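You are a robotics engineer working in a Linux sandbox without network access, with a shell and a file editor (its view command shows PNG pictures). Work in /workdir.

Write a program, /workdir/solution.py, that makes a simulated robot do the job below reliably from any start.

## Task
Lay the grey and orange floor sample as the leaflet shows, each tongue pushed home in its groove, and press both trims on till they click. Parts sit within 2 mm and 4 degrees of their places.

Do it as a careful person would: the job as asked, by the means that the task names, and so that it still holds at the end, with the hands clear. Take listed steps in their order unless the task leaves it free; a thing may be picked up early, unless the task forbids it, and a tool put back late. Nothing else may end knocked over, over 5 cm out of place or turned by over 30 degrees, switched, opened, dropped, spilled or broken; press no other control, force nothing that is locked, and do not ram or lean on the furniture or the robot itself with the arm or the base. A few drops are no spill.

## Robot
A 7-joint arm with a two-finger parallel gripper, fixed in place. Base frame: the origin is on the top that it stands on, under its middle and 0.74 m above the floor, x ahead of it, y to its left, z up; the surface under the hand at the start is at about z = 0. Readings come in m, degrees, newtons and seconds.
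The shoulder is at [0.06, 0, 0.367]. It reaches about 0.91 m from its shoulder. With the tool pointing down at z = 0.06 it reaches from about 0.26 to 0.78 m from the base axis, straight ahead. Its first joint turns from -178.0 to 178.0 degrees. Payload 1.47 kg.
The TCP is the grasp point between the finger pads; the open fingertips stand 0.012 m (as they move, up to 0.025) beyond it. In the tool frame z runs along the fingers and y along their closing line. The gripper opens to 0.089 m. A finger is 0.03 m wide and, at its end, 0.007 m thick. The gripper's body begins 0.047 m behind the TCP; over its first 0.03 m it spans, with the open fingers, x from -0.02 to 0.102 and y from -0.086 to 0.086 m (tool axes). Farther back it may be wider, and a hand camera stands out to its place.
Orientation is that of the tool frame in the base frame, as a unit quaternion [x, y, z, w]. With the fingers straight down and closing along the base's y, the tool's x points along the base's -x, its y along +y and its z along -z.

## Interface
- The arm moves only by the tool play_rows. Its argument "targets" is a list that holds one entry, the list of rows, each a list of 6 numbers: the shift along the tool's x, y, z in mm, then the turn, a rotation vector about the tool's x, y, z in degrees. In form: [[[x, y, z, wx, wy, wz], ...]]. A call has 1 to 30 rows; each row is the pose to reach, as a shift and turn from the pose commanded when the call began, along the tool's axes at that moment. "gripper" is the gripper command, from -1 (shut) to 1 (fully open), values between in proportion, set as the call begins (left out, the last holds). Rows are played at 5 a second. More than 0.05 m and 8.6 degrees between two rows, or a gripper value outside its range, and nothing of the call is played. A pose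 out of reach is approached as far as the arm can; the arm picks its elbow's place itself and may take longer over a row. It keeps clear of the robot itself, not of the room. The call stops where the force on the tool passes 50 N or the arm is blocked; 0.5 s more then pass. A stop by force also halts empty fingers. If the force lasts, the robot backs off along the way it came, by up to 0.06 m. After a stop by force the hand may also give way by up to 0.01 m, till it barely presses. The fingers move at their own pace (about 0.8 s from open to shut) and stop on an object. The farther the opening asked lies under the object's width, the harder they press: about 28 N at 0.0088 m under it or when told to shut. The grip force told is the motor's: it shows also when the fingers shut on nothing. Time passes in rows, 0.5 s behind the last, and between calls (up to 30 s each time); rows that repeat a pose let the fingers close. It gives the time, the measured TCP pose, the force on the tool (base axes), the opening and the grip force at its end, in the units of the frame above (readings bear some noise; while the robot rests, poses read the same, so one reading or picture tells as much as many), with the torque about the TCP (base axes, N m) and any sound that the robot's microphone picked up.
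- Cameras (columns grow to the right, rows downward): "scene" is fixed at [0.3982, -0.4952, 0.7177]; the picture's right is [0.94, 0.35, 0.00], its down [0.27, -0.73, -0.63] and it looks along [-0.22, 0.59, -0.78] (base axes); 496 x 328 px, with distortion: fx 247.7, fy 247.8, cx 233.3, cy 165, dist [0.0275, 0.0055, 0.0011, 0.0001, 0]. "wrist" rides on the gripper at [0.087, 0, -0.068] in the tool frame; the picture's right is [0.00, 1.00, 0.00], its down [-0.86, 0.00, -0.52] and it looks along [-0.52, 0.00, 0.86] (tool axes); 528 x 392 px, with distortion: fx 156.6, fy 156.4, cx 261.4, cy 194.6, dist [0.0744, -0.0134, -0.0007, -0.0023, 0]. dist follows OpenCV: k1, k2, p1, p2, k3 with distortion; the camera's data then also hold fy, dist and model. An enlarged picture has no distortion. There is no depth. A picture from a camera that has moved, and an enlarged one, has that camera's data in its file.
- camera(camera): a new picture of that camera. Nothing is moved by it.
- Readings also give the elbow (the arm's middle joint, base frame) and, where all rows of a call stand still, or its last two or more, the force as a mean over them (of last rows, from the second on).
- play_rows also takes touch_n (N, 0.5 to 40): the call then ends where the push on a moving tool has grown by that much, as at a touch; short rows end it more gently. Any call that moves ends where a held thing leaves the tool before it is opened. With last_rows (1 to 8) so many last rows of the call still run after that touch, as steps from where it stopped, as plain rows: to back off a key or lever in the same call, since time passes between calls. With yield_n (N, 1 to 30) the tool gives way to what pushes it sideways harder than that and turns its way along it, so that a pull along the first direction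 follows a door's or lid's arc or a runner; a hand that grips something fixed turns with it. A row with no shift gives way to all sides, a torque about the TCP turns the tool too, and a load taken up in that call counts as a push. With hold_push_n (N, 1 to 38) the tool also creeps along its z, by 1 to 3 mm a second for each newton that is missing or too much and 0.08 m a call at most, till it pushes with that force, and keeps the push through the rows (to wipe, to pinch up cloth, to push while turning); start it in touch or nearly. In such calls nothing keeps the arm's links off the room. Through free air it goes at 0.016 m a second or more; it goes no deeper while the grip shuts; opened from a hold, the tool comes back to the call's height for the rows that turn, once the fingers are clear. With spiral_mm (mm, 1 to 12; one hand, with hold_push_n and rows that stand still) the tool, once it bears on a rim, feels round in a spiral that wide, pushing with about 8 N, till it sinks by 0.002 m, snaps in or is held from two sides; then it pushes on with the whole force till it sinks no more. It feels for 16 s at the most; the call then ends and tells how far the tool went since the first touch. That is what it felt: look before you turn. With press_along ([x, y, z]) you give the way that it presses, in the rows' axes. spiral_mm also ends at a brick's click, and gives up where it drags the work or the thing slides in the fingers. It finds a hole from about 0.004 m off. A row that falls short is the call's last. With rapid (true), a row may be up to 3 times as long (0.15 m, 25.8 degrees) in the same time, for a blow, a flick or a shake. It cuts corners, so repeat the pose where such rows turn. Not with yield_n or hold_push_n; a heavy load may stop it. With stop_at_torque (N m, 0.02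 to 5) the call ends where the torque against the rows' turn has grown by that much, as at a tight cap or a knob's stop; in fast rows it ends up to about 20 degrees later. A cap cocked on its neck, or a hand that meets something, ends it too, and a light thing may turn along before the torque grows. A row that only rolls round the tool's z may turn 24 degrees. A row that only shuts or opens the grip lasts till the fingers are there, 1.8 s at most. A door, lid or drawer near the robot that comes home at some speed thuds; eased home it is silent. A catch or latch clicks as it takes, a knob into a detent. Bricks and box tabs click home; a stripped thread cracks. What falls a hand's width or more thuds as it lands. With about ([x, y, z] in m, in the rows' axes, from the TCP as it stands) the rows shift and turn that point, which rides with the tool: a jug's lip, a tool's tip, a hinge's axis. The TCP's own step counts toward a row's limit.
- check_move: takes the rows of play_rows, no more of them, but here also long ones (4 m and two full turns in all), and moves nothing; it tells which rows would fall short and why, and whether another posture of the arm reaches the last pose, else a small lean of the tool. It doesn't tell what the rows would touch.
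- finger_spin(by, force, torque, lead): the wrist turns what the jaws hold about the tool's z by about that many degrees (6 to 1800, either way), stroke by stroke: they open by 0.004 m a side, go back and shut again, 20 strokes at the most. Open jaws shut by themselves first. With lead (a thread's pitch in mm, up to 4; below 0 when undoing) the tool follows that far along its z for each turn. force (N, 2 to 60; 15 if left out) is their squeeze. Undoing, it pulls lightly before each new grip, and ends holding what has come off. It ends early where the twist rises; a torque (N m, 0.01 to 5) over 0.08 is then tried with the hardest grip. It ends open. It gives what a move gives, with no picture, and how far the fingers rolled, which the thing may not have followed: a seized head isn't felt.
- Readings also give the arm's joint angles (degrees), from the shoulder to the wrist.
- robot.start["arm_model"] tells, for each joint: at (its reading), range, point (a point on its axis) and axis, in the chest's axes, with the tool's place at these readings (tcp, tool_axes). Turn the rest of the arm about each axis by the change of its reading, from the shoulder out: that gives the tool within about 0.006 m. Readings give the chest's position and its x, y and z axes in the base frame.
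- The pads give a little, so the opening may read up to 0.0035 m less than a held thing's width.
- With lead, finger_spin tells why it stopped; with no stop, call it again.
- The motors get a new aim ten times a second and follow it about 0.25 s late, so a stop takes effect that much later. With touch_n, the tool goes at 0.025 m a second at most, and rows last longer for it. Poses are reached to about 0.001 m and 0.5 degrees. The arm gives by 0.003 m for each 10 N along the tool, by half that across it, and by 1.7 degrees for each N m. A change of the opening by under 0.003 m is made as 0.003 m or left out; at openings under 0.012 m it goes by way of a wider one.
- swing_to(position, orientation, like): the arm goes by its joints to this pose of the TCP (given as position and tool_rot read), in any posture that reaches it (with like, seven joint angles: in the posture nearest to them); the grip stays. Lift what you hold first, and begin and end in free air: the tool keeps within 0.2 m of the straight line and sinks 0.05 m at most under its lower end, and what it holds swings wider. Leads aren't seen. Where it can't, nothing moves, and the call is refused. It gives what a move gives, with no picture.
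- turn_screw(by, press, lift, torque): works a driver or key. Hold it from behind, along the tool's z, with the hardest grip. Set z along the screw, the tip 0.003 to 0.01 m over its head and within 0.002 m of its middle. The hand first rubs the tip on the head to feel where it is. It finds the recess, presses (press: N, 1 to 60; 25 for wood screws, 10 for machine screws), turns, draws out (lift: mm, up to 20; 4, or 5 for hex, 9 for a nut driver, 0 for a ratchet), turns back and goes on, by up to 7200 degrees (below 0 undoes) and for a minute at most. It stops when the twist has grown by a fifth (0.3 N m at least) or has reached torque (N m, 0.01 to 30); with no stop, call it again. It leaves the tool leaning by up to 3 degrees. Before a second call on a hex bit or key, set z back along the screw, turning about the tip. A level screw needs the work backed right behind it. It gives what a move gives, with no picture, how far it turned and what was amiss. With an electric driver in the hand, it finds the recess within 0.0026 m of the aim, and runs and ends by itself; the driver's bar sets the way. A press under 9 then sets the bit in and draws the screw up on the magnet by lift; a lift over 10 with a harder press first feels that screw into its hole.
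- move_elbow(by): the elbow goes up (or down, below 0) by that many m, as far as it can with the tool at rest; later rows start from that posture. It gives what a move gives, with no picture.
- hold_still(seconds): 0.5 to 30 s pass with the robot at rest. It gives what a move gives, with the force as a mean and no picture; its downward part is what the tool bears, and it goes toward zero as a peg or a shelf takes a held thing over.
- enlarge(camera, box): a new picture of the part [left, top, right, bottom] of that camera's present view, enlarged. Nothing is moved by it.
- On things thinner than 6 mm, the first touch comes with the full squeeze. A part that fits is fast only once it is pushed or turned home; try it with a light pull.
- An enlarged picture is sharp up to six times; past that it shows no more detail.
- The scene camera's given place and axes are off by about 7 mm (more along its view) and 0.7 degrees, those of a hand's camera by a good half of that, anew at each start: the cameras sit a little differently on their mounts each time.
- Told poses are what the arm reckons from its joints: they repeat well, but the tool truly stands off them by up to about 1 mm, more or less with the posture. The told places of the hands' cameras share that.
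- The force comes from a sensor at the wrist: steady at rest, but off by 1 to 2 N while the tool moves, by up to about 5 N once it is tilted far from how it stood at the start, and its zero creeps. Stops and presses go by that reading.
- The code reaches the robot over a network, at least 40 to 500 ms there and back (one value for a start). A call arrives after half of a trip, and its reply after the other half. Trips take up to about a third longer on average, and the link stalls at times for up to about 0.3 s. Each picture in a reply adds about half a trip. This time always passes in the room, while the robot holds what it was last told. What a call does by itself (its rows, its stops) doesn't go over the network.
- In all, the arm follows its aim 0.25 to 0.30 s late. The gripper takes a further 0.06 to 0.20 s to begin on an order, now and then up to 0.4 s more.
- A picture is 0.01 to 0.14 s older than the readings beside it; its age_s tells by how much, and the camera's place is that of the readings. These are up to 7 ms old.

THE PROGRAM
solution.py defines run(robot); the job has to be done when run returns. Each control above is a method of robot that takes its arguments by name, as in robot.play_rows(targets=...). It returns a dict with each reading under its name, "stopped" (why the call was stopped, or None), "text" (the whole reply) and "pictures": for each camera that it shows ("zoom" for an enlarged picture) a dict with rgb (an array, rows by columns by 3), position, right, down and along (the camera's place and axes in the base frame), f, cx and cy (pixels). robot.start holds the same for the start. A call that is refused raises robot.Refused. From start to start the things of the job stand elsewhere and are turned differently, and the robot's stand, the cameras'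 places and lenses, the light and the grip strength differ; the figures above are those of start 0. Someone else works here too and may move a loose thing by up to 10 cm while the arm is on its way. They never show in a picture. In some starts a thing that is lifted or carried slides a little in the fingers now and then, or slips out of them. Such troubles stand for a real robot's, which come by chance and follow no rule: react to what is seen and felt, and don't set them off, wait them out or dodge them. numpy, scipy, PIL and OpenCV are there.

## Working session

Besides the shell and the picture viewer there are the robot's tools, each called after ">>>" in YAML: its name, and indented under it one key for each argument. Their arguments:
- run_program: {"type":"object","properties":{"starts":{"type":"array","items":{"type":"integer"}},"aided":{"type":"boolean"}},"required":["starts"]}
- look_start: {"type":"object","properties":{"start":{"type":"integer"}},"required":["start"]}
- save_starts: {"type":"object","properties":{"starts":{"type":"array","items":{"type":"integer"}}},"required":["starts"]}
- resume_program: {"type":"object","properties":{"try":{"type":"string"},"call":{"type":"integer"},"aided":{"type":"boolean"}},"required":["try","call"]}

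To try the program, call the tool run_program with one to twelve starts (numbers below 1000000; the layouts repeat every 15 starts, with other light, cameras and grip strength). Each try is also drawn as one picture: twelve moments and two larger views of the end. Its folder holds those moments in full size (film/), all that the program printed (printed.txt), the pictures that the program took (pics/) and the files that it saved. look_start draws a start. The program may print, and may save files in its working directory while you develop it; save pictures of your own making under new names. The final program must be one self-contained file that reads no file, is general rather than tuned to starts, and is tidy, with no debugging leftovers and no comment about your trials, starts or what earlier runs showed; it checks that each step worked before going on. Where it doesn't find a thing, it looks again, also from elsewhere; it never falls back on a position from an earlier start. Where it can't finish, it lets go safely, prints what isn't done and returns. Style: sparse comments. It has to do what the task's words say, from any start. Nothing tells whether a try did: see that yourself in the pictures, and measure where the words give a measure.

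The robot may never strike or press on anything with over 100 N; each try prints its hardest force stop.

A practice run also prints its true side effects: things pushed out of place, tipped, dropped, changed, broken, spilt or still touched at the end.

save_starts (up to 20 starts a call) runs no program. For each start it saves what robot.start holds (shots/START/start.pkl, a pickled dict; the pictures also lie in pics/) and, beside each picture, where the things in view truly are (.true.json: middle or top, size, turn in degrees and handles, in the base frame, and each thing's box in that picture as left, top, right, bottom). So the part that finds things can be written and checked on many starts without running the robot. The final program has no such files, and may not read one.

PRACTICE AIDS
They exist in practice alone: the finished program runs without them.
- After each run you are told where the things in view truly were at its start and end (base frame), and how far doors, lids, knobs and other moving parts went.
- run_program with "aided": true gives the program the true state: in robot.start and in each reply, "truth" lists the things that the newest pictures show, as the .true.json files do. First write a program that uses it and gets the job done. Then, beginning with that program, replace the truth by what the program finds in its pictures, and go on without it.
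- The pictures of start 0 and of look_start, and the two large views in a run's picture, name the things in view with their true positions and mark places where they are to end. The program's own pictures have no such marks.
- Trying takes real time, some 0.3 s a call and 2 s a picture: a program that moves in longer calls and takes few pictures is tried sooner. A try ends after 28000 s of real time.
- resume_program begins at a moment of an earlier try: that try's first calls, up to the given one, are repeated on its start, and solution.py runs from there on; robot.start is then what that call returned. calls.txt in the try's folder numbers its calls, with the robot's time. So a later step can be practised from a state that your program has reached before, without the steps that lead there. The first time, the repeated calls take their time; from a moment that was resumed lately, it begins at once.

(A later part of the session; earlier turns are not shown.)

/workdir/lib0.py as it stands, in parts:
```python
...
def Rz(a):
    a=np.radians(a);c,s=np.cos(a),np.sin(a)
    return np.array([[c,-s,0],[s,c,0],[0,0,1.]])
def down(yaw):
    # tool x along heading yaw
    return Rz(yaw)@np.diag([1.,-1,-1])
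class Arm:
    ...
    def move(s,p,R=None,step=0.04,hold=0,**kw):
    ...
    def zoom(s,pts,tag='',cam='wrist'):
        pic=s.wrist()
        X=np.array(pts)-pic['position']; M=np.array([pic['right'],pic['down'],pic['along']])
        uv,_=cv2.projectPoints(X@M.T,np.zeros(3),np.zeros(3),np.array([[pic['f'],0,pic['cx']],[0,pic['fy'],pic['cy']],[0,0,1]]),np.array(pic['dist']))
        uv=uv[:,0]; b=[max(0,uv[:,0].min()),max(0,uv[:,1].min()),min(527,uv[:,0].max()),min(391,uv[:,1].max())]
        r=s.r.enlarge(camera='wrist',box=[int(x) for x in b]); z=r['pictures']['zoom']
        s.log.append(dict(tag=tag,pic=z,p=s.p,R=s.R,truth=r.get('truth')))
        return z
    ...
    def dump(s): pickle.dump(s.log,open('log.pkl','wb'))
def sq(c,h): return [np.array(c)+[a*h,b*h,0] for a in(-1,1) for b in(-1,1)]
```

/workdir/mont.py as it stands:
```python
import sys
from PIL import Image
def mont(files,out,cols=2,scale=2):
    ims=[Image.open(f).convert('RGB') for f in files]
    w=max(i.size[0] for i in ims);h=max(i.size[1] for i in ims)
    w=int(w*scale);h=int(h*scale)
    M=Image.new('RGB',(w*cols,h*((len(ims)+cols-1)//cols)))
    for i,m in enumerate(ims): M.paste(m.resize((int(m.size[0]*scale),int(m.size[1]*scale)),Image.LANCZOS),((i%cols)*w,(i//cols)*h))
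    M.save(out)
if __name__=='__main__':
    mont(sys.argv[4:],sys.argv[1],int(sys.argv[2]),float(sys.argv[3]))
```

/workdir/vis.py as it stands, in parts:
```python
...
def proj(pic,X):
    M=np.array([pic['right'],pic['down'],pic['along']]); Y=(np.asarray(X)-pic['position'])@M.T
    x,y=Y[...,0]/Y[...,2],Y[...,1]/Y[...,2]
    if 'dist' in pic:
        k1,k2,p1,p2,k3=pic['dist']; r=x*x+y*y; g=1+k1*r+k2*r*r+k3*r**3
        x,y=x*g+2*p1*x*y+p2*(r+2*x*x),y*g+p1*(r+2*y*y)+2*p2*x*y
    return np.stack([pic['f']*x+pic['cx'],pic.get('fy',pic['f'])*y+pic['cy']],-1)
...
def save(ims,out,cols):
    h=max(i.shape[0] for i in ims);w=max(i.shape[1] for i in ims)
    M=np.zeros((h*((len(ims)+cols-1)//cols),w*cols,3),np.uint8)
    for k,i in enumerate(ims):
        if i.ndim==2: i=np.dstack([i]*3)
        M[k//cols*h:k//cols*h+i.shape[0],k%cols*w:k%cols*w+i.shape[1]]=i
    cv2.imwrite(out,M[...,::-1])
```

View /workdir/v/a.png

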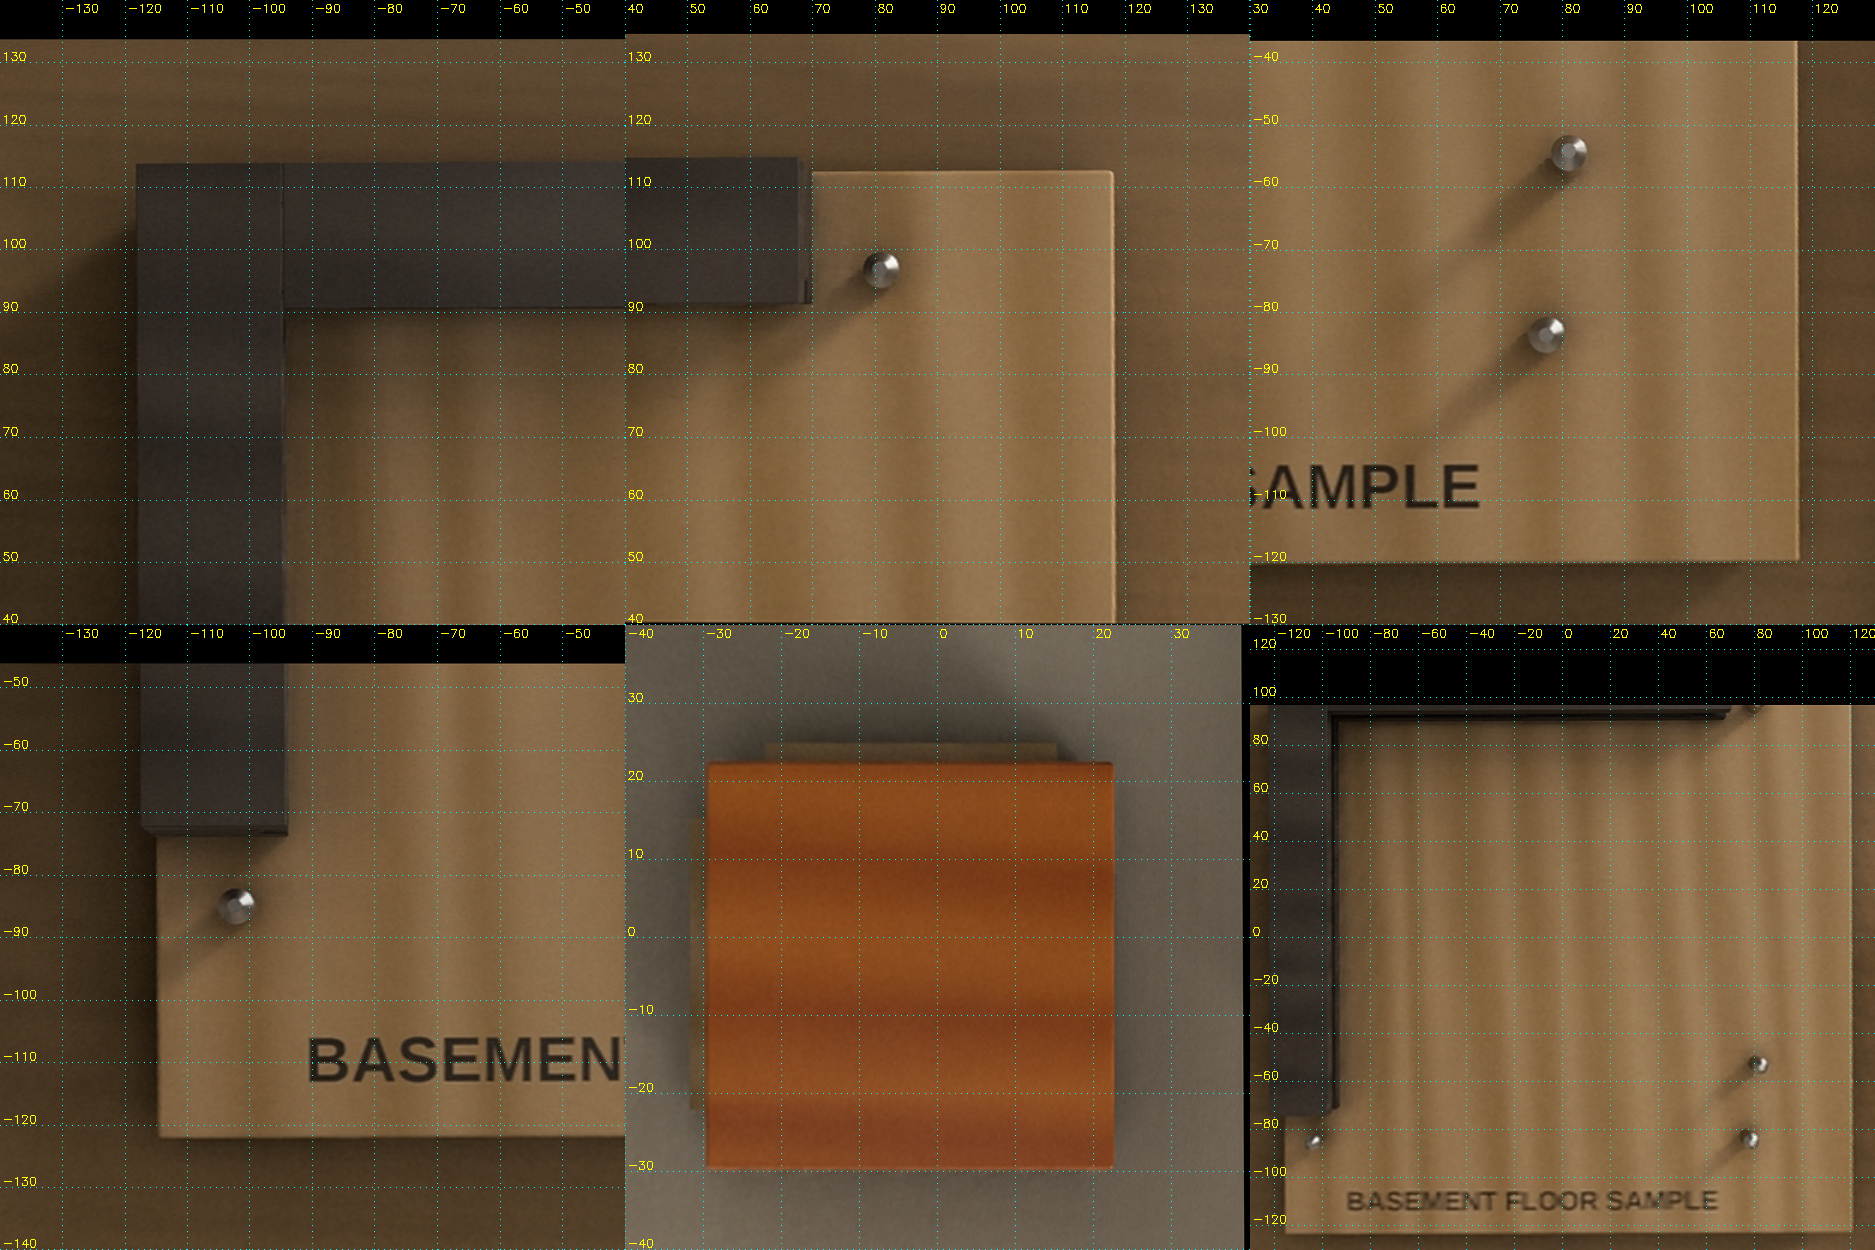

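```bash
cd /workdir; cat > e.py <<'E'
def run(robot):
    a=Arm(robot)
    T=robot.start['truth']
    B=[t for t in T if t['name']=='sample board'][0]
    c=np.array(B['centre']); c[2]=0; y=B['yaw']
    W=lambda x,yy,z: c+Rz(y)@[x,yy,z]
    def over(pt,yaw,h):
        R=down(yaw); p=np.array([pt[0],pt[1],h])-R@np.array([.087,0,-.068])
        return a.move(p,R)
    def show(t,r): print(t,np.round(Rz(y).T@(np.array(r['position'])-c)*1000,1),'F',np.round(Rz(y).T@r['wrist_force'],1),'op',r['opening'],r['finger_force'],r['stopped'],r['clock'],[l for l in r['text'].split('\n') if 'sound' in l or 'hear' in l])
    full=[W(i*.135,j*.135,.03) for i in(-1,1) for j in(-1,1)]
    for k,(yy,h) in enumerate([(0,.30),(90,.30),(180,.30),(270,.30),(270,.22),(180,.22),(90,.22),(0,.22)]):
        d=Rz(y+yy)@[.05,0,0]
        over(c+d,y+yy,h); a.zoom(full,'board')
    # trims
    for n in('long edge trim','short edge trim'):
        t=[t for t in T if t['name']==n][0]; q=np.array(t['centre'])
        a.move(a.cp*[1,1,0]+[0,0,.2])
        over(q+Rz(45)@[-.0,0,0],45,.2); a.zoom([q+Rz(45)@[i*.11,j*.03,0] for i in(-1,1) for j in(-1,1)],n)
        over(q+Rz(45)@[-.08,0,0],45,.15); a.zoom(sq(q+Rz(45)@[-.085,0,0],.02),n)
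    over(q+Rz(45)@[-.06,.1,0],135,.15); a.zoom(sq(q+Rz(45)@[-.085,.025,0],.035),n)
    a.move(a.cp*[1,1,0]+[0,0,.2])
    a.move(W(0,0,.1),down(y+180))
    for op in(.089,.066,.057,.04,.03,.024,0):
        g=op/.089*2-1
        a.move(W(0,0,.052),gripper=g,hold=4)
        r=a.move(W(0,0,.025),step=.001,touch_n=3); show('touch',r)
        r=robot.hold_still(seconds=.5); show('still',r)
    print(r['text'])
    a.move(W(-.07,0,.052)); a.move(W(-.07,0,.048))
    for x in np.arange(-.076,-.092,-.001):
        r=a.move(W(x,0,.048),hold=2); show('push %.3f'%x,r)
    a.move(W(-.07,0,.048)); a.move(W(-.07,0,.1))
    r=robot.camera(camera='wrist'); print(r['truth'])
    a.dump()
E
cat lib0.py e.py > solution.py
```

```text
(no output)
```

>>> run_program:
  starts: [0]
  aided: true

```text
start 0: the program crashed; ended at 33 s after 21 calls; force stops 0; side effects: none; picture: runs/005_start0/film.png
truly, at the start (base frame, m): sample board middle [0.398, 0.088, 0.017], turned 48.0 degrees; orange floor block middle [0.241, -0.097, 0.011], turned -135.0 degrees; orange floor block middle [0.168, -0.165, 0.011], turned -45.0 degrees; grey floor block middle [0.651, 0.314, 0.011], turned -135.0 degrees; grey floor block middle [0.58, 0.243, 0.011], turned -135.0 degrees; orange floor block middle [0.304, -0.165, 0.011], turned 135.0 degrees; orange floor block middle [0.299, -0.33, 0.011], turned 23.0 degrees; grey floor block middle [0.714, 0.25, 0.011], turned -45.0 degrees; grey floor block middle [0.646, 0.177, 0.011], turned -135.0 degrees; orange floor block middle [0.37, -0.231, 0.011], turned 135.0 degrees; long edge trim middle [0.728, 0.163, 0.011], turned -135.0 degrees; short edge trim middle [0.765, 0.126, 0.011], turned -45.0 degrees
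truly, at the end (base frame, m): sample board middle [0.398, 0.088, 0.017], turned 48.0 degrees; orange floor block middle [0.241, -0.097, 0.011], turned -135.0 degrees; orange floor block middle [0.168, -0.165, 0.011], turned -45.0 degrees; grey floor block middle [0.651, 0.314, 0.011], turned -135.0 degrees; grey floor block middle [0.58, 0.243, 0.011], turned -135.0 degrees; orange floor block middle [0.304, -0.165, 0.011], turned 135.0 degrees; orange floor block middle [0.299, -0.33, 0.011], turned 23.0 degrees; grey floor block middle [0.714, 0.25, 0.011], turned -45.0 degrees; grey floor block middle [0.646, 0.177, 0.011], turned -135.0 degrees; orange floor block middle [0.37, -0.231, 0.011], turned 135.0 degrees; long edge trim middle [0.728, 0.163, 0.011], turned -135.0 degrees; short edge trim middle [0.765, 0.126, 0.011], turned -45.0 degrees; floor sample leaflet middle [0.669, -0.183, 0.133], turned -135.0 degrees; block tray middle [0.269, -0.198, 0.006], turned -135.0 degrees; teal t-shirt middle [0.375, -0.5, 0.035], its own corners (two of the hem, then the upper outer ends) [[0.35, -0.56, 0.001], [0.352, -0.491, 0.001], [0.457, -0.433, 0.001], [0.42, -0.511, 0.001]], the middle of its top edge [0.401, -0.504, 0.077], 17% lying open; trim tray middle [0.679, 0.212, 0.006], turned -135.0 degrees
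Traceback (most recent call last):
  File "solution.py", line 65, in run
    over(q+Rz(45)@[-.08,0,0],45,.15); a.zoom(sq(q+Rz(45)@[-.085,0,0],.02),n)
                                      ~~~~~~^^^^^^^^^^^^^^^^^^^^^^^^^^^^^^^^
  File "solution.py", line 36, in zoom
    r=s.r.enlarge(camera='wrist',box=[int(x) for x in b]); z=r['pictures']['zoom']
Refused: -30 is not a number from 0 to 528
```

```bash
cd /workdir; cat runs/005_start0/printed.txt | head -20; cat runs/005_start0/calls.txt | tr '\n' ';'; python3 mont.py v/a.png 3 1 runs/005_start0/pics/*zoom.png; cat runs/005_start0/pics/*zoom.json | tail -c 300
```

```text
Traceback (most recent call last):
  File "solution.py", line 65, in run
    over(q+Rz(45)@[-.08,0,0],45,.15); a.zoom(sq(q+Rz(45)@[-.085,0,0],.02),n)
                                      ~~~~~~^^^^^^^^^^^^^^^^^^^^^^^^^^^^^^^^
  File "solution.py", line 36, in zoom
    r=s.r.enlarge(camera='wrist',box=[int(x) for x in b]); z=r['pictures']['zoom']
Refused: -30 is not a number from 0 to 528
1 4.1 s play_rows;2 4.5 s enlarge;3 8.0 s play_rows;4 8.3 s enlarge;5 11.7 s play_rows;6 12.0 s enlarge;7 13.8 s play_rows;8 14.1 s enlarge;9 15.3 s play_rows;10 15.6 s enlarge;11 19.0 s play_rows;12 19.3 s enlarge;13 22.7 s play_rows;14 23.0 s enlarge;15 26.4 s play_rows;16 26.6 s enlarge;17 28.0 s play_rows;18 30.4 s play_rows;19 30.8 s enlarge;20 32.5 s play_rows; 0.5163], "along": [-0.4927, 0.1544, -0.8564], "f": 296.8, "cx": 243.0, "cy": 342.7, "age_s": 0.034}{"position": [0.5971, -0.1899, 0.2723], "right": [-0.3563, -0.9344, 0.0072], "down": [-0.8, 0.3091, 0.5143], "along": [-0.4828, 0.1775, -0.8576], "f": 761.6, "cx": 1223.4, "cy": 596.3, "age_s": 0.056}
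```

View /workdir/v/a.png

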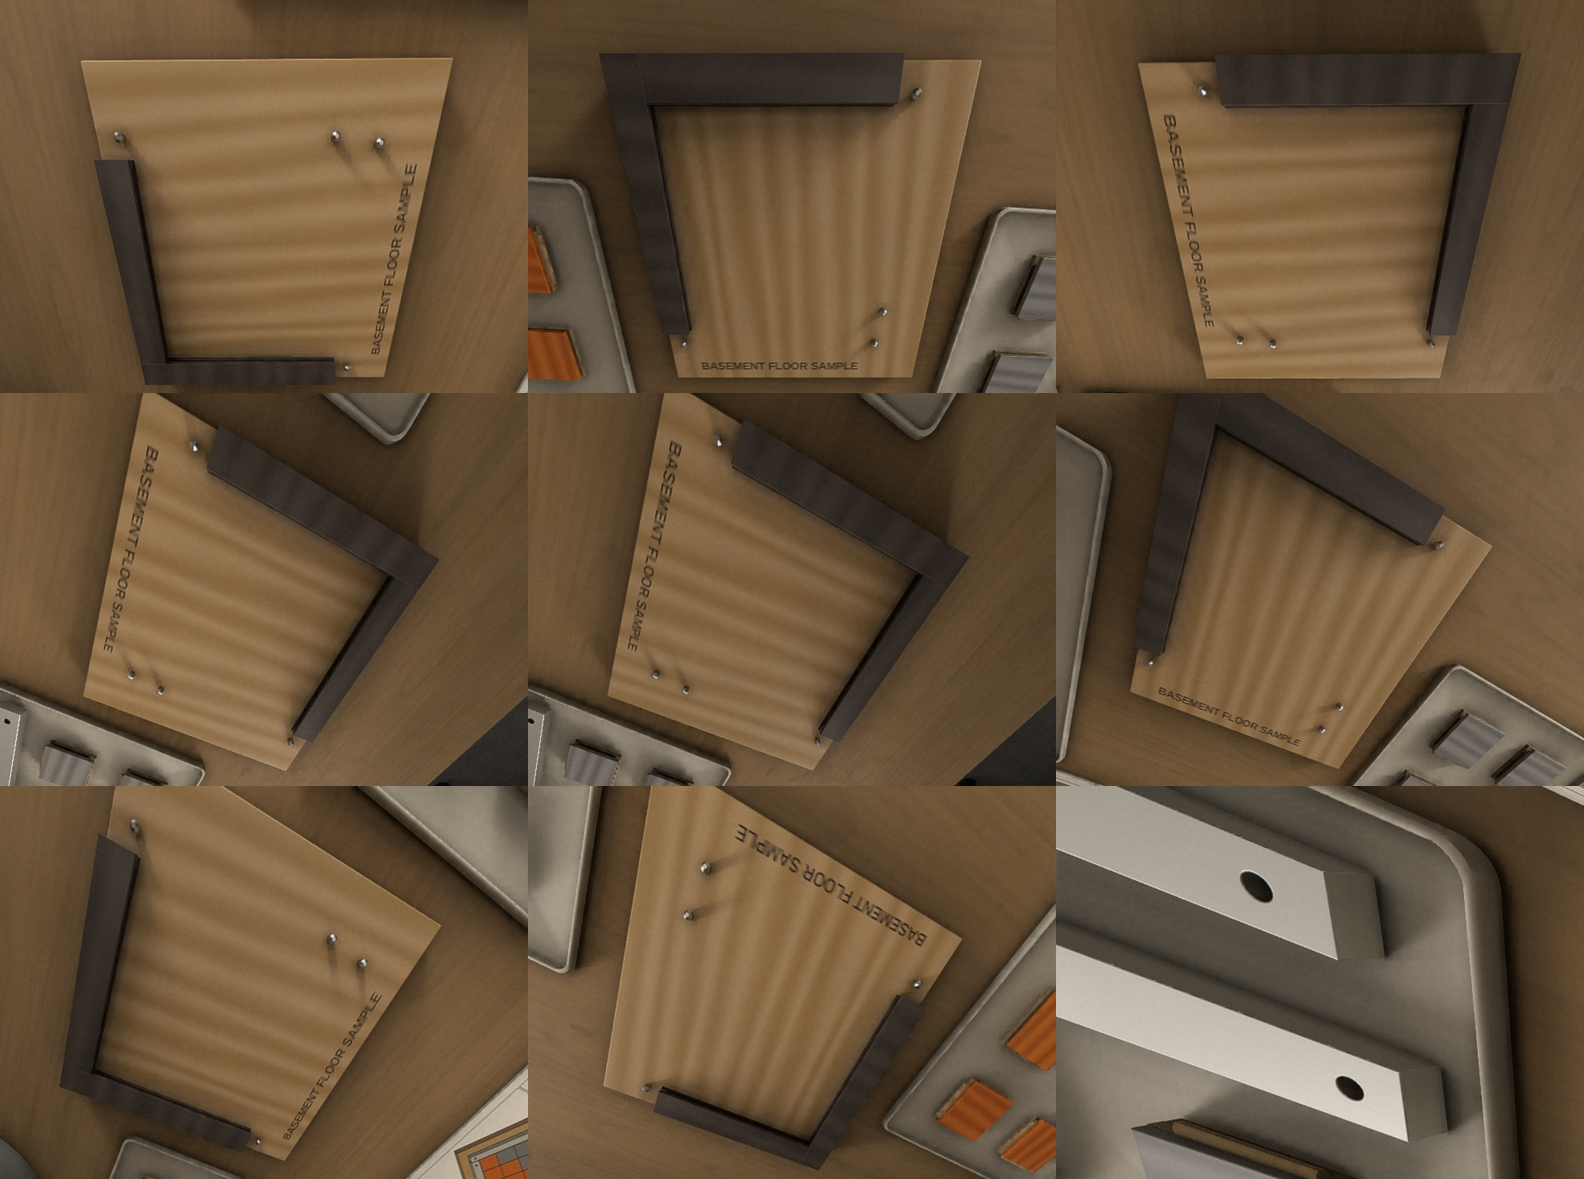

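>>> save_starts:
  starts: [1002,2017,30008,40012,555557,777781,90003,123456,654321,999998]

```text
shots/1002: start.pkl, pics/000_scene.true.json, pics/000_wrist.true.json
shots/2017: start.pkl, pics/000_scene.true.json, pics/000_wrist.true.json
shots/30008: start.pkl, pics/000_scene.true.json, pics/000_wrist.true.json
shots/40012: start.pkl, pics/000_scene.true.json, pics/000_wrist.true.json
shots/555557: start.pkl, pics/000_scene.true.json, pics/000_wrist.true.json
shots/777781: start.pkl, pics/000_scene.true.json, pics/000_wrist.true.json
shots/90003: start.pkl, pics/000_scene.true.json, pics/000_wrist.true.json
shots/123456: start.pkl, pics/000_scene.true.json, pics/000_wrist.true.json
shots/654321: start.pkl, pics/000_scene.true.json, pics/000_wrist.true.json
shots/999998: start.pkl, pics/000_scene.true.json, pics/000_wrist.true.json
```

```bash
cd /workdir; cat > t1.py <<'E'
from vis import *
import json,glob,os
def things(i):
    seen={}
    for c in ['scene','wrist']:
        for o in json.load(open(f'shots/{i}/pics/000_{c}.true.json'))['things']:
            seen[(o['name'],str(o.get('centre')))]=o
    return list(seen.values())
def leaf(i):
    T=things(i)
    l=[t for t in T if 'leaflet' in t['name']]
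    if l: return np.array(l[0]['centre'][:2]),l[0]['yaw']
    # first orange block has a fixed place relative to the leaflet
    o=[t for t in T if 'orange' in t['name']][0]
    return np.array(o['centre'][:2])+(Rz(o['yaw'])@[-.215,.365,0])[:2],o['yaw']
if __name__=='__main__':
  ims=[]
  for i in sorted(map(int,os.listdir('shots'))):
    d=pickle.load(open(f'shots/{i}/start.pkl','rb'))
    c,y=leaf(i)
    u,v=np.meshgrid(np.arange(-.1,.24,.0015),np.arange(.15,-.03,-.0015))
    X=np.stack([u,-.0965+v*np.cos(1.08),v*np.sin(1.08)],-1)@Rz(y).T+[*c,0]
    two=[]
    for cam in('scene','wrist'):
        uv=proj(d['pictures'][cam],X).astype(np.float32)
        two.append(cv2.remap(d['pictures'][cam]['rgb'],uv[...,0],uv[...,1],cv2.INTER_CUBIC))
    im=np.vstack(two); cv2.putText(im,str(i),(2,14),0,.5,(0,0,255),2); ims.append(im)
  save(ims,'v/a.png',7)
E
sleep 20; python3 t1.py; ls shots
```

```text
0
1
10
1002
11
12
123456
13
14
2
2017
3
30008
4
40012
5
555557
6
654321
7
777781
8
9
90003
999998
```

View /workdir/v/a.png

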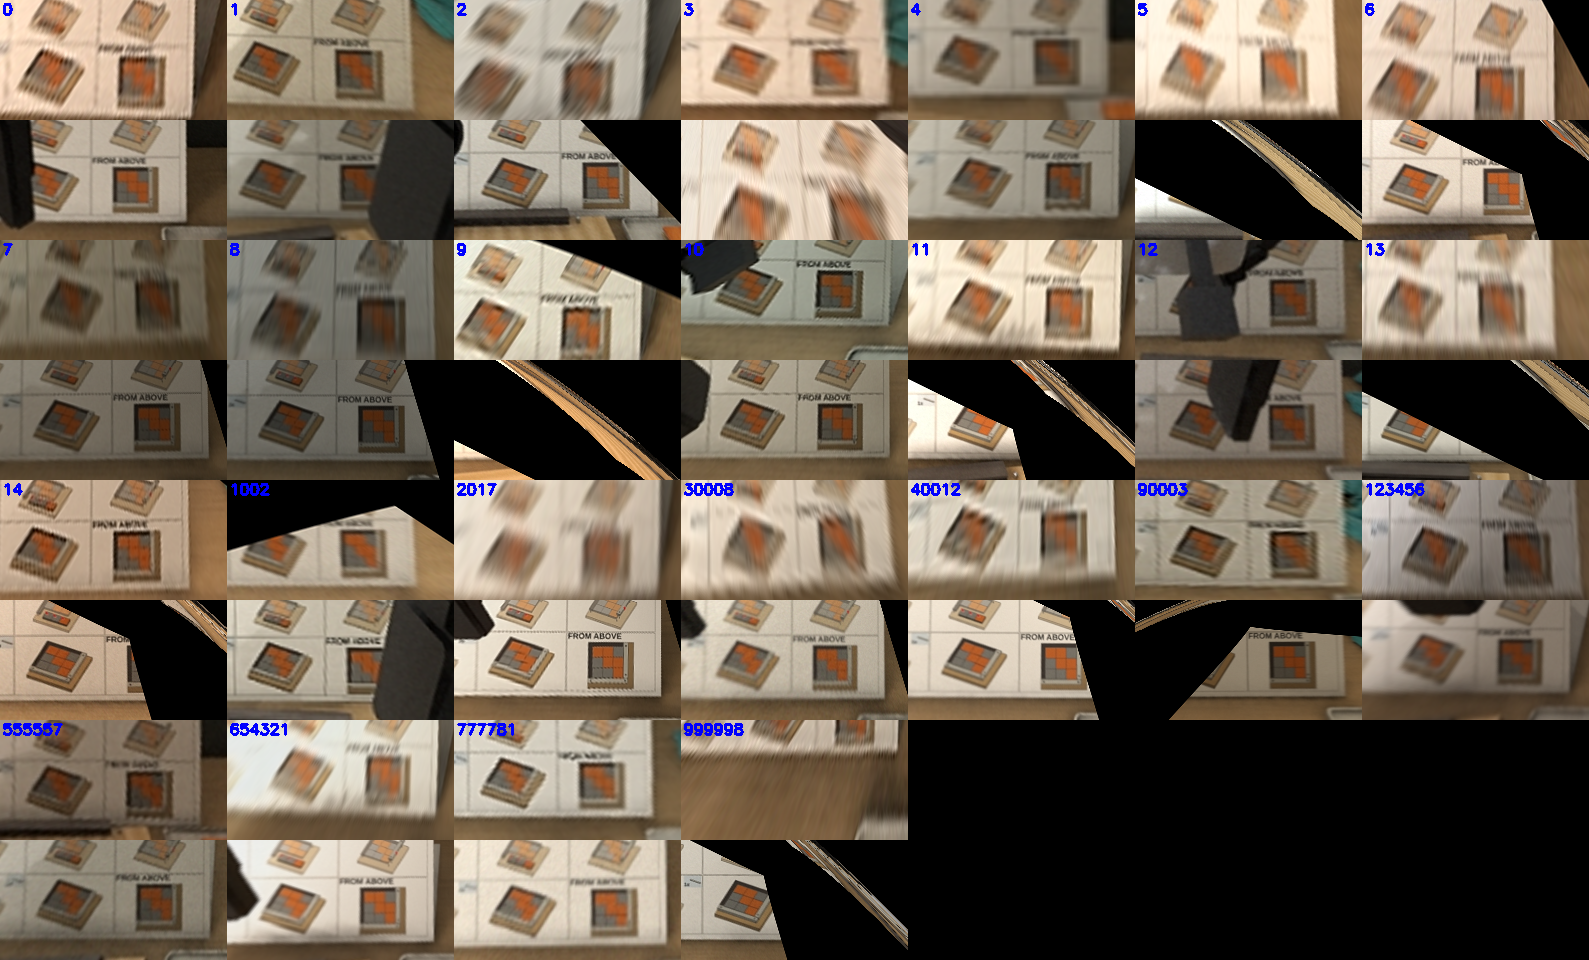

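```bash
cd /workdir; python3 -c "
from t1 import *
for i in [12,1002,3,90003,7,2017,6,123456]:
    d=pickle.load(open(f'shots/{i}/start.pkl','rb'))
    print(i,d['position'],d['pictures']['scene']['position'],[(t['name'][:6],t['centre'][:2],t.get('yaw')) for t in things(i)][:8])
"
cat > kin.py <<'E'
import numpy as np
from scipy.spatial.transform import Rotation as Rot
def turn(axis,a):
    K=np.array([[0,-axis[2],axis[1]],[axis[2],0,-axis[0]],[-axis[1],axis[0],0]])
    return np.eye(3)+np.sin(a)*K+(1-np.cos(a))*K@K
class Kin:
    def __init__(s,start):
        m=start['arm_model']; o=np.array(start['chest position']); A=np.array(start['chest axes']).T
        s.q0=np.radians(m['at']); s.lim=np.radians(m['range'])
        s.pts=np.array(m['point'])@A.T+o; ax=np.array(m['axis'])@A.T; s.ax=ax/np.linalg.norm(ax,axis=1)[:,None]
        s.tcp=A@m['tcp']+o; s.R=Rot.from_matrix(A@np.array(m['tool_axes']).T).as_matrix()
    def fk(s,q):
        R=np.eye(3);t=np.zeros(3);P=[];A=[]
        for i in range(7):
            P.append(R@s.pts[i]+t);A.append(R@s.ax[i])
            Q=turn(s.ax[i],q[i]-s.q0[i]); t=t+R@(s.pts[i]-Q@s.pts[i]); R=R@Q
        return R@s.tcp+t,R@s.R,np.array(P),np.array(A)
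E
python3 -c "
from kin import *
import pickle
np.set_printoptions(precision=4,suppress=True)
for i in (0,5):
  d=pickle.load(open(f'shots/{i}/start.pkl','rb')); k=Kin(d)
  for x in k.fk(np.zeros(7)): print(x)
print(k.fk(np.radians([46.7, -6.3, -42.1, 139.1, -5.8, 45.6, -129.1]))[0])
"
```

```text
12 [0.3203, 0.4194, 0.2716] [0.0534 0.4976 0.5571] [('sample', [0.324, 0.279], -94.0), ('orange', [0.239, 0.052], -90.0), ('orange', [0.282, -0.065], 5.0), ('grey f', [0.239, 0.632], -90.0), ('grey f', [0.239, 0.532], -90.0), ('orange', [0.332, 0.048], 180.0), ('orange', [0.371, -0.042], -25.0), ('grey f', [0.328, 0.632], 0.0)]
1002 [0.0735, 0.3744, 0.3253] [0.3956 0.6491 0.7172] [('sample', [0.324, 0.279], -94.0), ('orange', [0.239, 0.052], -90.0), ('orange', [0.282, -0.065], 5.0), ('grey f', [0.239, 0.632], -90.0), ('grey f', [0.239, 0.532], -90.0), ('orange', [0.332, 0.048], 180.0), ('orange', [0.371, -0.042], -25.0), ('grey f', [0.328, 0.632], 0.0)]
3 [0.3438, 0.2988, 0.2482] [ 0.2187 -0.4941  0.5586] [('sample', [0.549, 0.031], 40.0), ('orange', [0.714, 0.203], 45.0), ('orange', [0.787, 0.271], 135.0), ('grey f', [0.313, -0.225], 46.0), ('grey f', [0.383, -0.153], 46.0), ('orange', [0.651, 0.271], -45.0), ('orange', [0.648, 0.397], 175.0), ('grey f', [0.249, -0.163], 136.0)]
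90003 [0.5296, 0.071, 0.2492] [ 0.2238 -0.6481  0.717 ] [('sample', [0.549, 0.031], 40.0), ('orange', [0.714, 0.203], 45.0), ('orange', [0.787, 0.271], 135.0), ('grey f', [0.313, -0.225], 46.0), ('grey f', [0.383, -0.153], 46.0), ('orange', [0.651, 0.271], -45.0), ('orange', [0.648, 0.397], 175.0), ('grey f', [0.249, -0.163], 136.0)]
7 [0.3293, -0.3587, 0.3038] [ 0.3974 -0.6449  0.7111] [('sample', [0.382, -0.248], 4.0), ('orange', [0.152, -0.189], 180.0), ('orange', [0.052, -0.185], -90.0), ('grey f', [0.732, -0.189], 180.0), ('grey f', [0.632, -0.189], 180.0), ('orange', [0.148, -0.282], 90.0), ('orange', [0.016, -0.35], 130.0), ('grey f', [0.732, -0.278], -90.0)]
2017 [0.295, -0.3624, 0.2529] [ 0.0517 -0.6476  0.7164] [('sample', [0.382, -0.248], 4.0), ('orange', [0.152, -0.189], 180.0), ('orange', [0.052, -0.185], -90.0), ('grey f', [0.732, -0.189], 180.0), ('grey f', [0.632, -0.189], 180.0), ('orange', [0.148, -0.282], 90.0), ('orange', [0.016, -0.35], 130.0), ('grey f', [0.732, -0.278], -90.0)]
6 [0.4212, -0.1906, 0.3301] [ 0.2231 -0.6454  0.558 ] [('sample', [0.371, -0.345], -175.0), ('orange', [0.152, -0.239], 180.0), ('orange', [0.052, -0.235], -90.0), ('grey f', [0.732, -0.239], 180.0), ('grey f', [0.632, -0.239], 180.0), ('orange', [0.148, -0.332], 90.0), ('orange', [0.067, -0.364], 102.0), ('grey f', [0.714, -0.322], -54.0)]
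123456 [0.1759, -0.3999, 0.2965] [ 0.3973 -0.6457  0.5577] [('sample', [0.371, -0.345], -175.0), ('orange', [0.152, -0.239], 180.0), ('orange', [0.052, -0.235], -90.0), ('grey f', [0.732, -0.239], 180.0), ('grey f', [0.632, -0.239], 180.0), ('orange', [0.148, -0.332], 90.0), ('orange', [0.067, -0.364], 102.0), ('grey f', [0.714, -0.322], -54.0)]
[-0.0413 -0.0002  1.2494]
[[-1.      0.0005 -0.    ]
 [-0.0005 -1.     -0.0001]
 [-0.     -0.0001  1.    ]]
[[ 0.0598  0.      0.367 ]
 [ 0.0598  0.      0.367 ]
 [ 0.0597  0.      0.66  ]
 [ 0.1122  0.0001  0.66  ]
 [ 0.0347  0.      1.0026]
 [ 0.0347  0.      1.0026]
 [-0.0413 -0.0001  1.0996]]
[[ 0.      0.      1.    ]
 [-0.0004  1.      0.    ]
 [-0.0001  0.      1.    ]
 [-0.0005  1.      0.    ]
 [-0.      0.      1.    ]
 [-0.0004  1.      0.0001]
 [-0.     -0.0001  1.    ]]
[-0.0411  0.0003  1.2493]
[[-1.     -0.0001 -0.    ]
 [ 0.0001 -1.      0.0001]
 [-0.      0.0001  1.    ]]
[[ 0.06    0.0001  0.3671]
 [ 0.06    0.0001  0.3671]
 [ 0.0601  0.0001  0.6601]
 [ 0.1125  0.0001  0.6601]
 [ 0.035   0.0002  1.0026]
 [ 0.035   0.0002  1.0026]
 [-0.0411  0.0003  1.0995]]
[[ 0.      0.      1.    ]
 [ 0.0002  1.      0.    ]
 [ 0.     -0.      1.    ]
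 [ 0.0002  1.     -0.    ]
 [-0.      0.0001  1.    ]
 [ 0.0002  1.     -0.0001]
 [-0.      0.0001  1.    ]]
[0.4624 0.0313 0.2322]
```

```bash
cd /workdir; cat > lib0.py <<'E'
import numpy as np, cv2, pickle
from scipy.spatial.transform import Rotation as Rot
np.set_printoptions(precision=4,suppress=True,linewidth=200)
def Rz(a):
    a=np.radians(a);c,s=np.cos(a),np.sin(a)
    return np.array([[c,-s,0],[s,c,0],[0,0,1.]])
def wrap(a): return (a+180)%360-180
def down(yaw,lean=0):
    return Rz(yaw)@np.diag([1.,-1,-1])@Rot.from_euler('y',lean,degrees=True).as_matrix()
def cyl(p,R):
    az=np.degrees(np.arctan2(p[1],p[0]-.06)); y=R[:,1]; h=np.degrees(np.arctan2(y[1],y[0]))+90
    return np.r_[az,np.hypot(p[1],p[0]-.06),p[2],wrap(h-az),Rot.from_matrix(down(h).T@R).as_rotvec(degrees=True)]
def uncyl(c):
    return np.array([.06,0,c[2]])+Rz(c[0])[:,0]*c[1],down(c[0]+c[3])@Rot.from_rotvec(c[4:],degrees=True).as_matrix()
class Arm:
    def __init__(s,robot):
        s.r=robot; s.take(robot.start); s.log=[]
    def take(s,r):
        s.last=r; s.p=np.array(r['position']); s.R=Rot.from_quat(r['tool_rot']).as_matrix(); return r
    def rel(s,P):
        return [[float(x) for x in np.r_[s.R.T@(p-s.p)*1000,Rot.from_matrix(s.R.T@R).as_rotvec(degrees=True)]] for p,R in P]
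    def path(s,p,R,step):
        a,b=cyl(s.p,s.R),cyl(p,R)
        n=int(max(1,np.ceil(np.linalg.norm(p-s.p)/step),np.ceil((abs(b[0]+b[3]-a[0]-a[3])+np.linalg.norm(b[4:]-a[4:]))/7.5),np.ceil(abs(b[0]-a[0])/57*max(a[1],b[1])/step)))
        if np.linalg.norm((p-s.p)[:2])<.1:
            return [(s.p+(p-s.p)*k/n,uncyl(a+(b-a)*k/n)[1]) for k in range(1,n+1)]
        return [uncyl(a+(b-a)*k/n) for k in range(1,n+1)]
    def move(s,p,R=None,step=0.035,hold=0,**kw):
        R=s.R if R is None else R
        P=s.path(np.array(p,float),R,step); P+=[P[-1]]*hold
        while P:
            k=20 if len(P)>22 and step>.01 else 30
            r=s.take(s.r.play_rows(targets=[s.rel(P[:k])],**kw)); P=P[k:]
            if r['stopped']: return r
        return r
    def shift(s,d,n=1,hold=0,**kw):
        rows=[[float(x) for x in np.r_[s.R.T@np.array(d)*1000*min(k,n)/n,0,0,0]] for k in range(1,n+hold+1)]
        return s.take(s.r.play_rows(targets=[rows],**kw))
    def zoom(s,pts,tag='',cam='wrist'):
        pic=s.wrist()
        X=np.array(pts)-pic['position']; M=np.array([pic['right'],pic['down'],pic['along']])
        uv,_=cv2.projectPoints(X@M.T,np.zeros(3),np.zeros(3),np.array([[pic['f'],0,pic['cx']],[0,pic['fy'],pic['cy']],[0,0,1]]),np.array(pic['dist']))
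        uv=np.clip(uv[:,0],0,[528,392]); b=[*uv.min(0),*uv.max(0)]
        r=s.r.enlarge(camera='wrist',box=[int(x) for x in b]); z=r['pictures']['zoom']
        s.log.append(dict(tag=tag,pic=z,p=s.p,R=s.R,truth=r.get('truth'))); s.dump()
        return r
    def snap(s,tag='',cam='wrist'):
        r=s.r.camera(camera=cam); s.log.append(dict(tag=tag,pic=r['pictures'][cam],p=s.p,R=s.R,truth=r.get('truth'))); s.dump(); return r
    def wrist(s):
        w=dict(s.r.start['pictures']['wrist']); R0=Rot.from_quat(s.r.start['tool_rot']).as_matrix(); p0=np.array(s.r.start['position'])
        w['position']=s.p+s.R@R0.T@(w['position']-p0)
        for k in('right','down','along'): w[k]=s.R@R0.T@w[k]
        return w
    def dump(s): pickle.dump(s.log,open('log.pkl','wb'))
def sq(c,h): return [np.array(c)+[a*h,b*h,0] for a in(-1,1) for b in(-1,1)]
E
python3 - <<'E'
s=open('/workdir/e.py').read()
s=s.replace("a.cp","a.p").replace("a.move(W(0,0,.1),down(y+180))","a.move(W(0,0,.1),down(y+90))").replace("r=a.move(W(x,0,.048),hold=2); show('push %.3f'%x,r)","r=a.shift(Rz(y)@[-.001,0,0],hold=2); show('push %.3f'%x,r)").replace("a.move(W(-.07,0,.052)); a.move(W(-.07,0,.048))","a.move(W(0,0,.052));a.move(W(-.075,0,.052)); a.move(W(-.075,0,.048))").replace("-.076,-.092","-.076,-.099")
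s=s.replace("a.zoom(full,'board')","a.zoom(full,'board'); print(a.last['joint angles'],a.p,np.round(cyl(a.p,a.R),1))")
s=s.replace("(0,.30),(90,.30),(180,.30),(270,.30),(270,.22),(180,.22),(90,.22),(0,.22)","(90,.30),(0,.30),(270,.30),(180,.30),(180,.22),(270,.22),(0,.22),(90,.22)")
open('/workdir/e.py','w').write(s)
E
cat lib0.py e.py > solution.py
```

```text
(no output)
```

>>> run_program:
  starts: [0]
  aided: true

```text
start 0: the program ran to its end; ended at 137 s after 81 calls; force stops 0; side effects: none; picture: runs/007_start0/film.png
truly, at the start (base frame, m): sample board middle [0.398, 0.088, 0.017], turned 48.0 degrees; orange floor block middle [0.241, -0.097, 0.011], turned -135.0 degrees; orange floor block middle [0.168, -0.165, 0.011], turned -45.0 degrees; grey floor block middle [0.651, 0.314, 0.011], turned -135.0 degrees; grey floor block middle [0.58, 0.243, 0.011], turned -135.0 degrees; orange floor block middle [0.304, -0.165, 0.011], turned 135.0 degrees; orange floor block middle [0.299, -0.33, 0.011], turned 23.0 degrees; grey floor block middle [0.714, 0.25, 0.011], turned -45.0 degrees; grey floor block middle [0.646, 0.177, 0.011], turned -135.0 degrees; orange floor block middle [0.37, -0.231, 0.011], turned 135.0 degrees; long edge trim middle [0.728, 0.163, 0.011], turned -135.0 degrees; short edge trim middle [0.765, 0.126, 0.011], turned -45.0 degrees
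truly, at the end (base frame, m): sample board middle [0.391, 0.079, 0.017], turned 48.0 degrees; orange floor block middle [0.241, -0.097, 0.011], turned -135.0 degrees; orange floor block middle [0.168, -0.165, 0.011], turned -45.0 degrees; grey floor block middle [0.651, 0.314, 0.011], turned -135.0 degrees; grey floor block middle [0.58, 0.243, 0.011], turned -135.0 degrees; orange floor block middle [0.304, -0.165, 0.011], turned 135.0 degrees; orange floor block middle [0.299, -0.33, 0.011], turned 23.0 degrees; grey floor block middle [0.714, 0.25, 0.011], turned -45.0 degrees; grey floor block middle [0.646, 0.177, 0.011], turned -135.0 degrees; orange floor block middle [0.37, -0.231, 0.011], turned 135.0 degrees; long edge trim middle [0.728, 0.163, 0.011], turned -135.0 degrees; short edge trim middle [0.765, 0.126, 0.011], turned -45.0 degrees; block tray middle [0.269, -0.198, 0.006], turned -135.0 degrees; floor sample leaflet middle [0.669, -0.183, 0.133], turned -135.0 degrees; trim tray middle [0.679, 0.212, 0.006], turned -135.0 degrees
.7  49.7] F [8.6 1.1 4.1] op 0.0 23.0 None 129.6 []
push -0.097 [-93.4  -1.2  49.6] F [6.7 0.5 4.2] op 0.0 22.5 None 131.0 []
push -0.098 [-93.7  -1.   49.8] F [ 7.7 -0.2  1.4] op 0.0 22.7 None 132.5 []
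push -0.099 [-95.2  -1.1  49.7] F [7.1 0.2 2.6] op 0.0 22.2 None 133.9 []
[{'name': 'sample board', 'centre': [0.391, 0.079, 0.017], 'size': [0.24, 0.24, 0.034], 'yaw': 48.0, 'tilt': 0, 'foot_top_z': [0.0, 0.034]}, {'name': 'orange floor block', 'centre': [0.241, -0.097, 0.011], 'size': [0.057, 0.057, 0.014], 'yaw': -135.0, 'tilt': 0, 'foot_top_z': [0.004, 0.018]}, {'name': 'orange floor block', 'centre': [0.168, -0.165, 0.011], 'size': [0.057, 0.057, 0.014], 'yaw': -45.0, 'tilt': 0, 'foot_top_z': [0.004, 0.018]}, {'name': 'grey floor block', 'centre': [0.651, 0.314, 0.011], 'size': [0.057, 0.057, 0.014], 'yaw': -135.0, 'tilt': 0, 'foot_top_z': [0.004, 0.018]}, {'name': 'grey floor block', 'centre': [0.58, 0.243, 0.011], 'size': [0.057, 0.057, 0.014], 'yaw': -135.0, 'tilt': 0, 'foot_top_z': [0.004, 0.018]}, {'name': 'orange floor block', 'centre': [0.304, -0.165, 0.011], 'size': [0.057, 0.057, 0.014], 'yaw': 135.0, 'tilt': 0, 'foot_top_z': [0.004, 0.018]}, {'name': 'orange floor block', 'centre': [0.299, -0.33, 0.011], 'size': [0.057, 0.057, 0.014], 'yaw': 23.0, 'tilt': 0, 'foot_top_z': [0.004, 0.018]}, {'name': 'grey floor block', 'centre': [0.714, 0.25, 0.011], 'size': [0.057, 0.057, 0.014], 'yaw': -45.0, 'tilt': 0, 'foot_top_z': [0.004, 0.018]}, {'name': 'grey floor block', 'centre': [0.646, 0.177, 0.011], 'size': [0.057, 0.057, 0.014], 'yaw': -135.0, 'tilt': 0, 'foot_top_z': [0.004, 0.018]}, {'name': 'orange floor block', 'centre': [0.37, -0.231, 0.011], 'size': [0.057, 0.057, 0.014], 'yaw': 135.0, 'tilt': 0, 'foot_top_z': [0.004, 0.018]}, {'name': 'long edge trim', 'centre': [0.728, 0.163, 0.011], 'size': [0.21, 0.024, 0.014], 'yaw': -135.0, 'tilt': 0, 'foot_top_z': [0.004, 0.018]}, {'name': 'short edge trim', 'centre': [0.765, 0.126, 0.011], 'size': [0.024, 0.186,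 0.014], 'yaw': -45.0, 'tilt': 0, 'foot_top_z': [0.004, 0.018]}, {'name': 'block tray', 'centre': [0.269, -0.198, 0.006], 'size': [0.25, 0.31, 0.012], 'yaw': -135.0, 'tilt': 0, 'foot_top_z': [0.0, 0.012]}, {'name': 'floor sample leaflet', 'centre': [0.669, -0.183, 0.133], 'size': [0.42, 0.193, 0.265], 'yaw': -135.0, 'tilt': 0, 'foot_top_z': [0.0, 0.265]}, {'name': 'trim tray', 'centre': [0.679, 0.212, 0.006], 'size': [0.25, 0.31, 0.012], 'yaw': -135.0, 'tilt': 0, 'foot_top_z': [0.0, 0.012]}]
```

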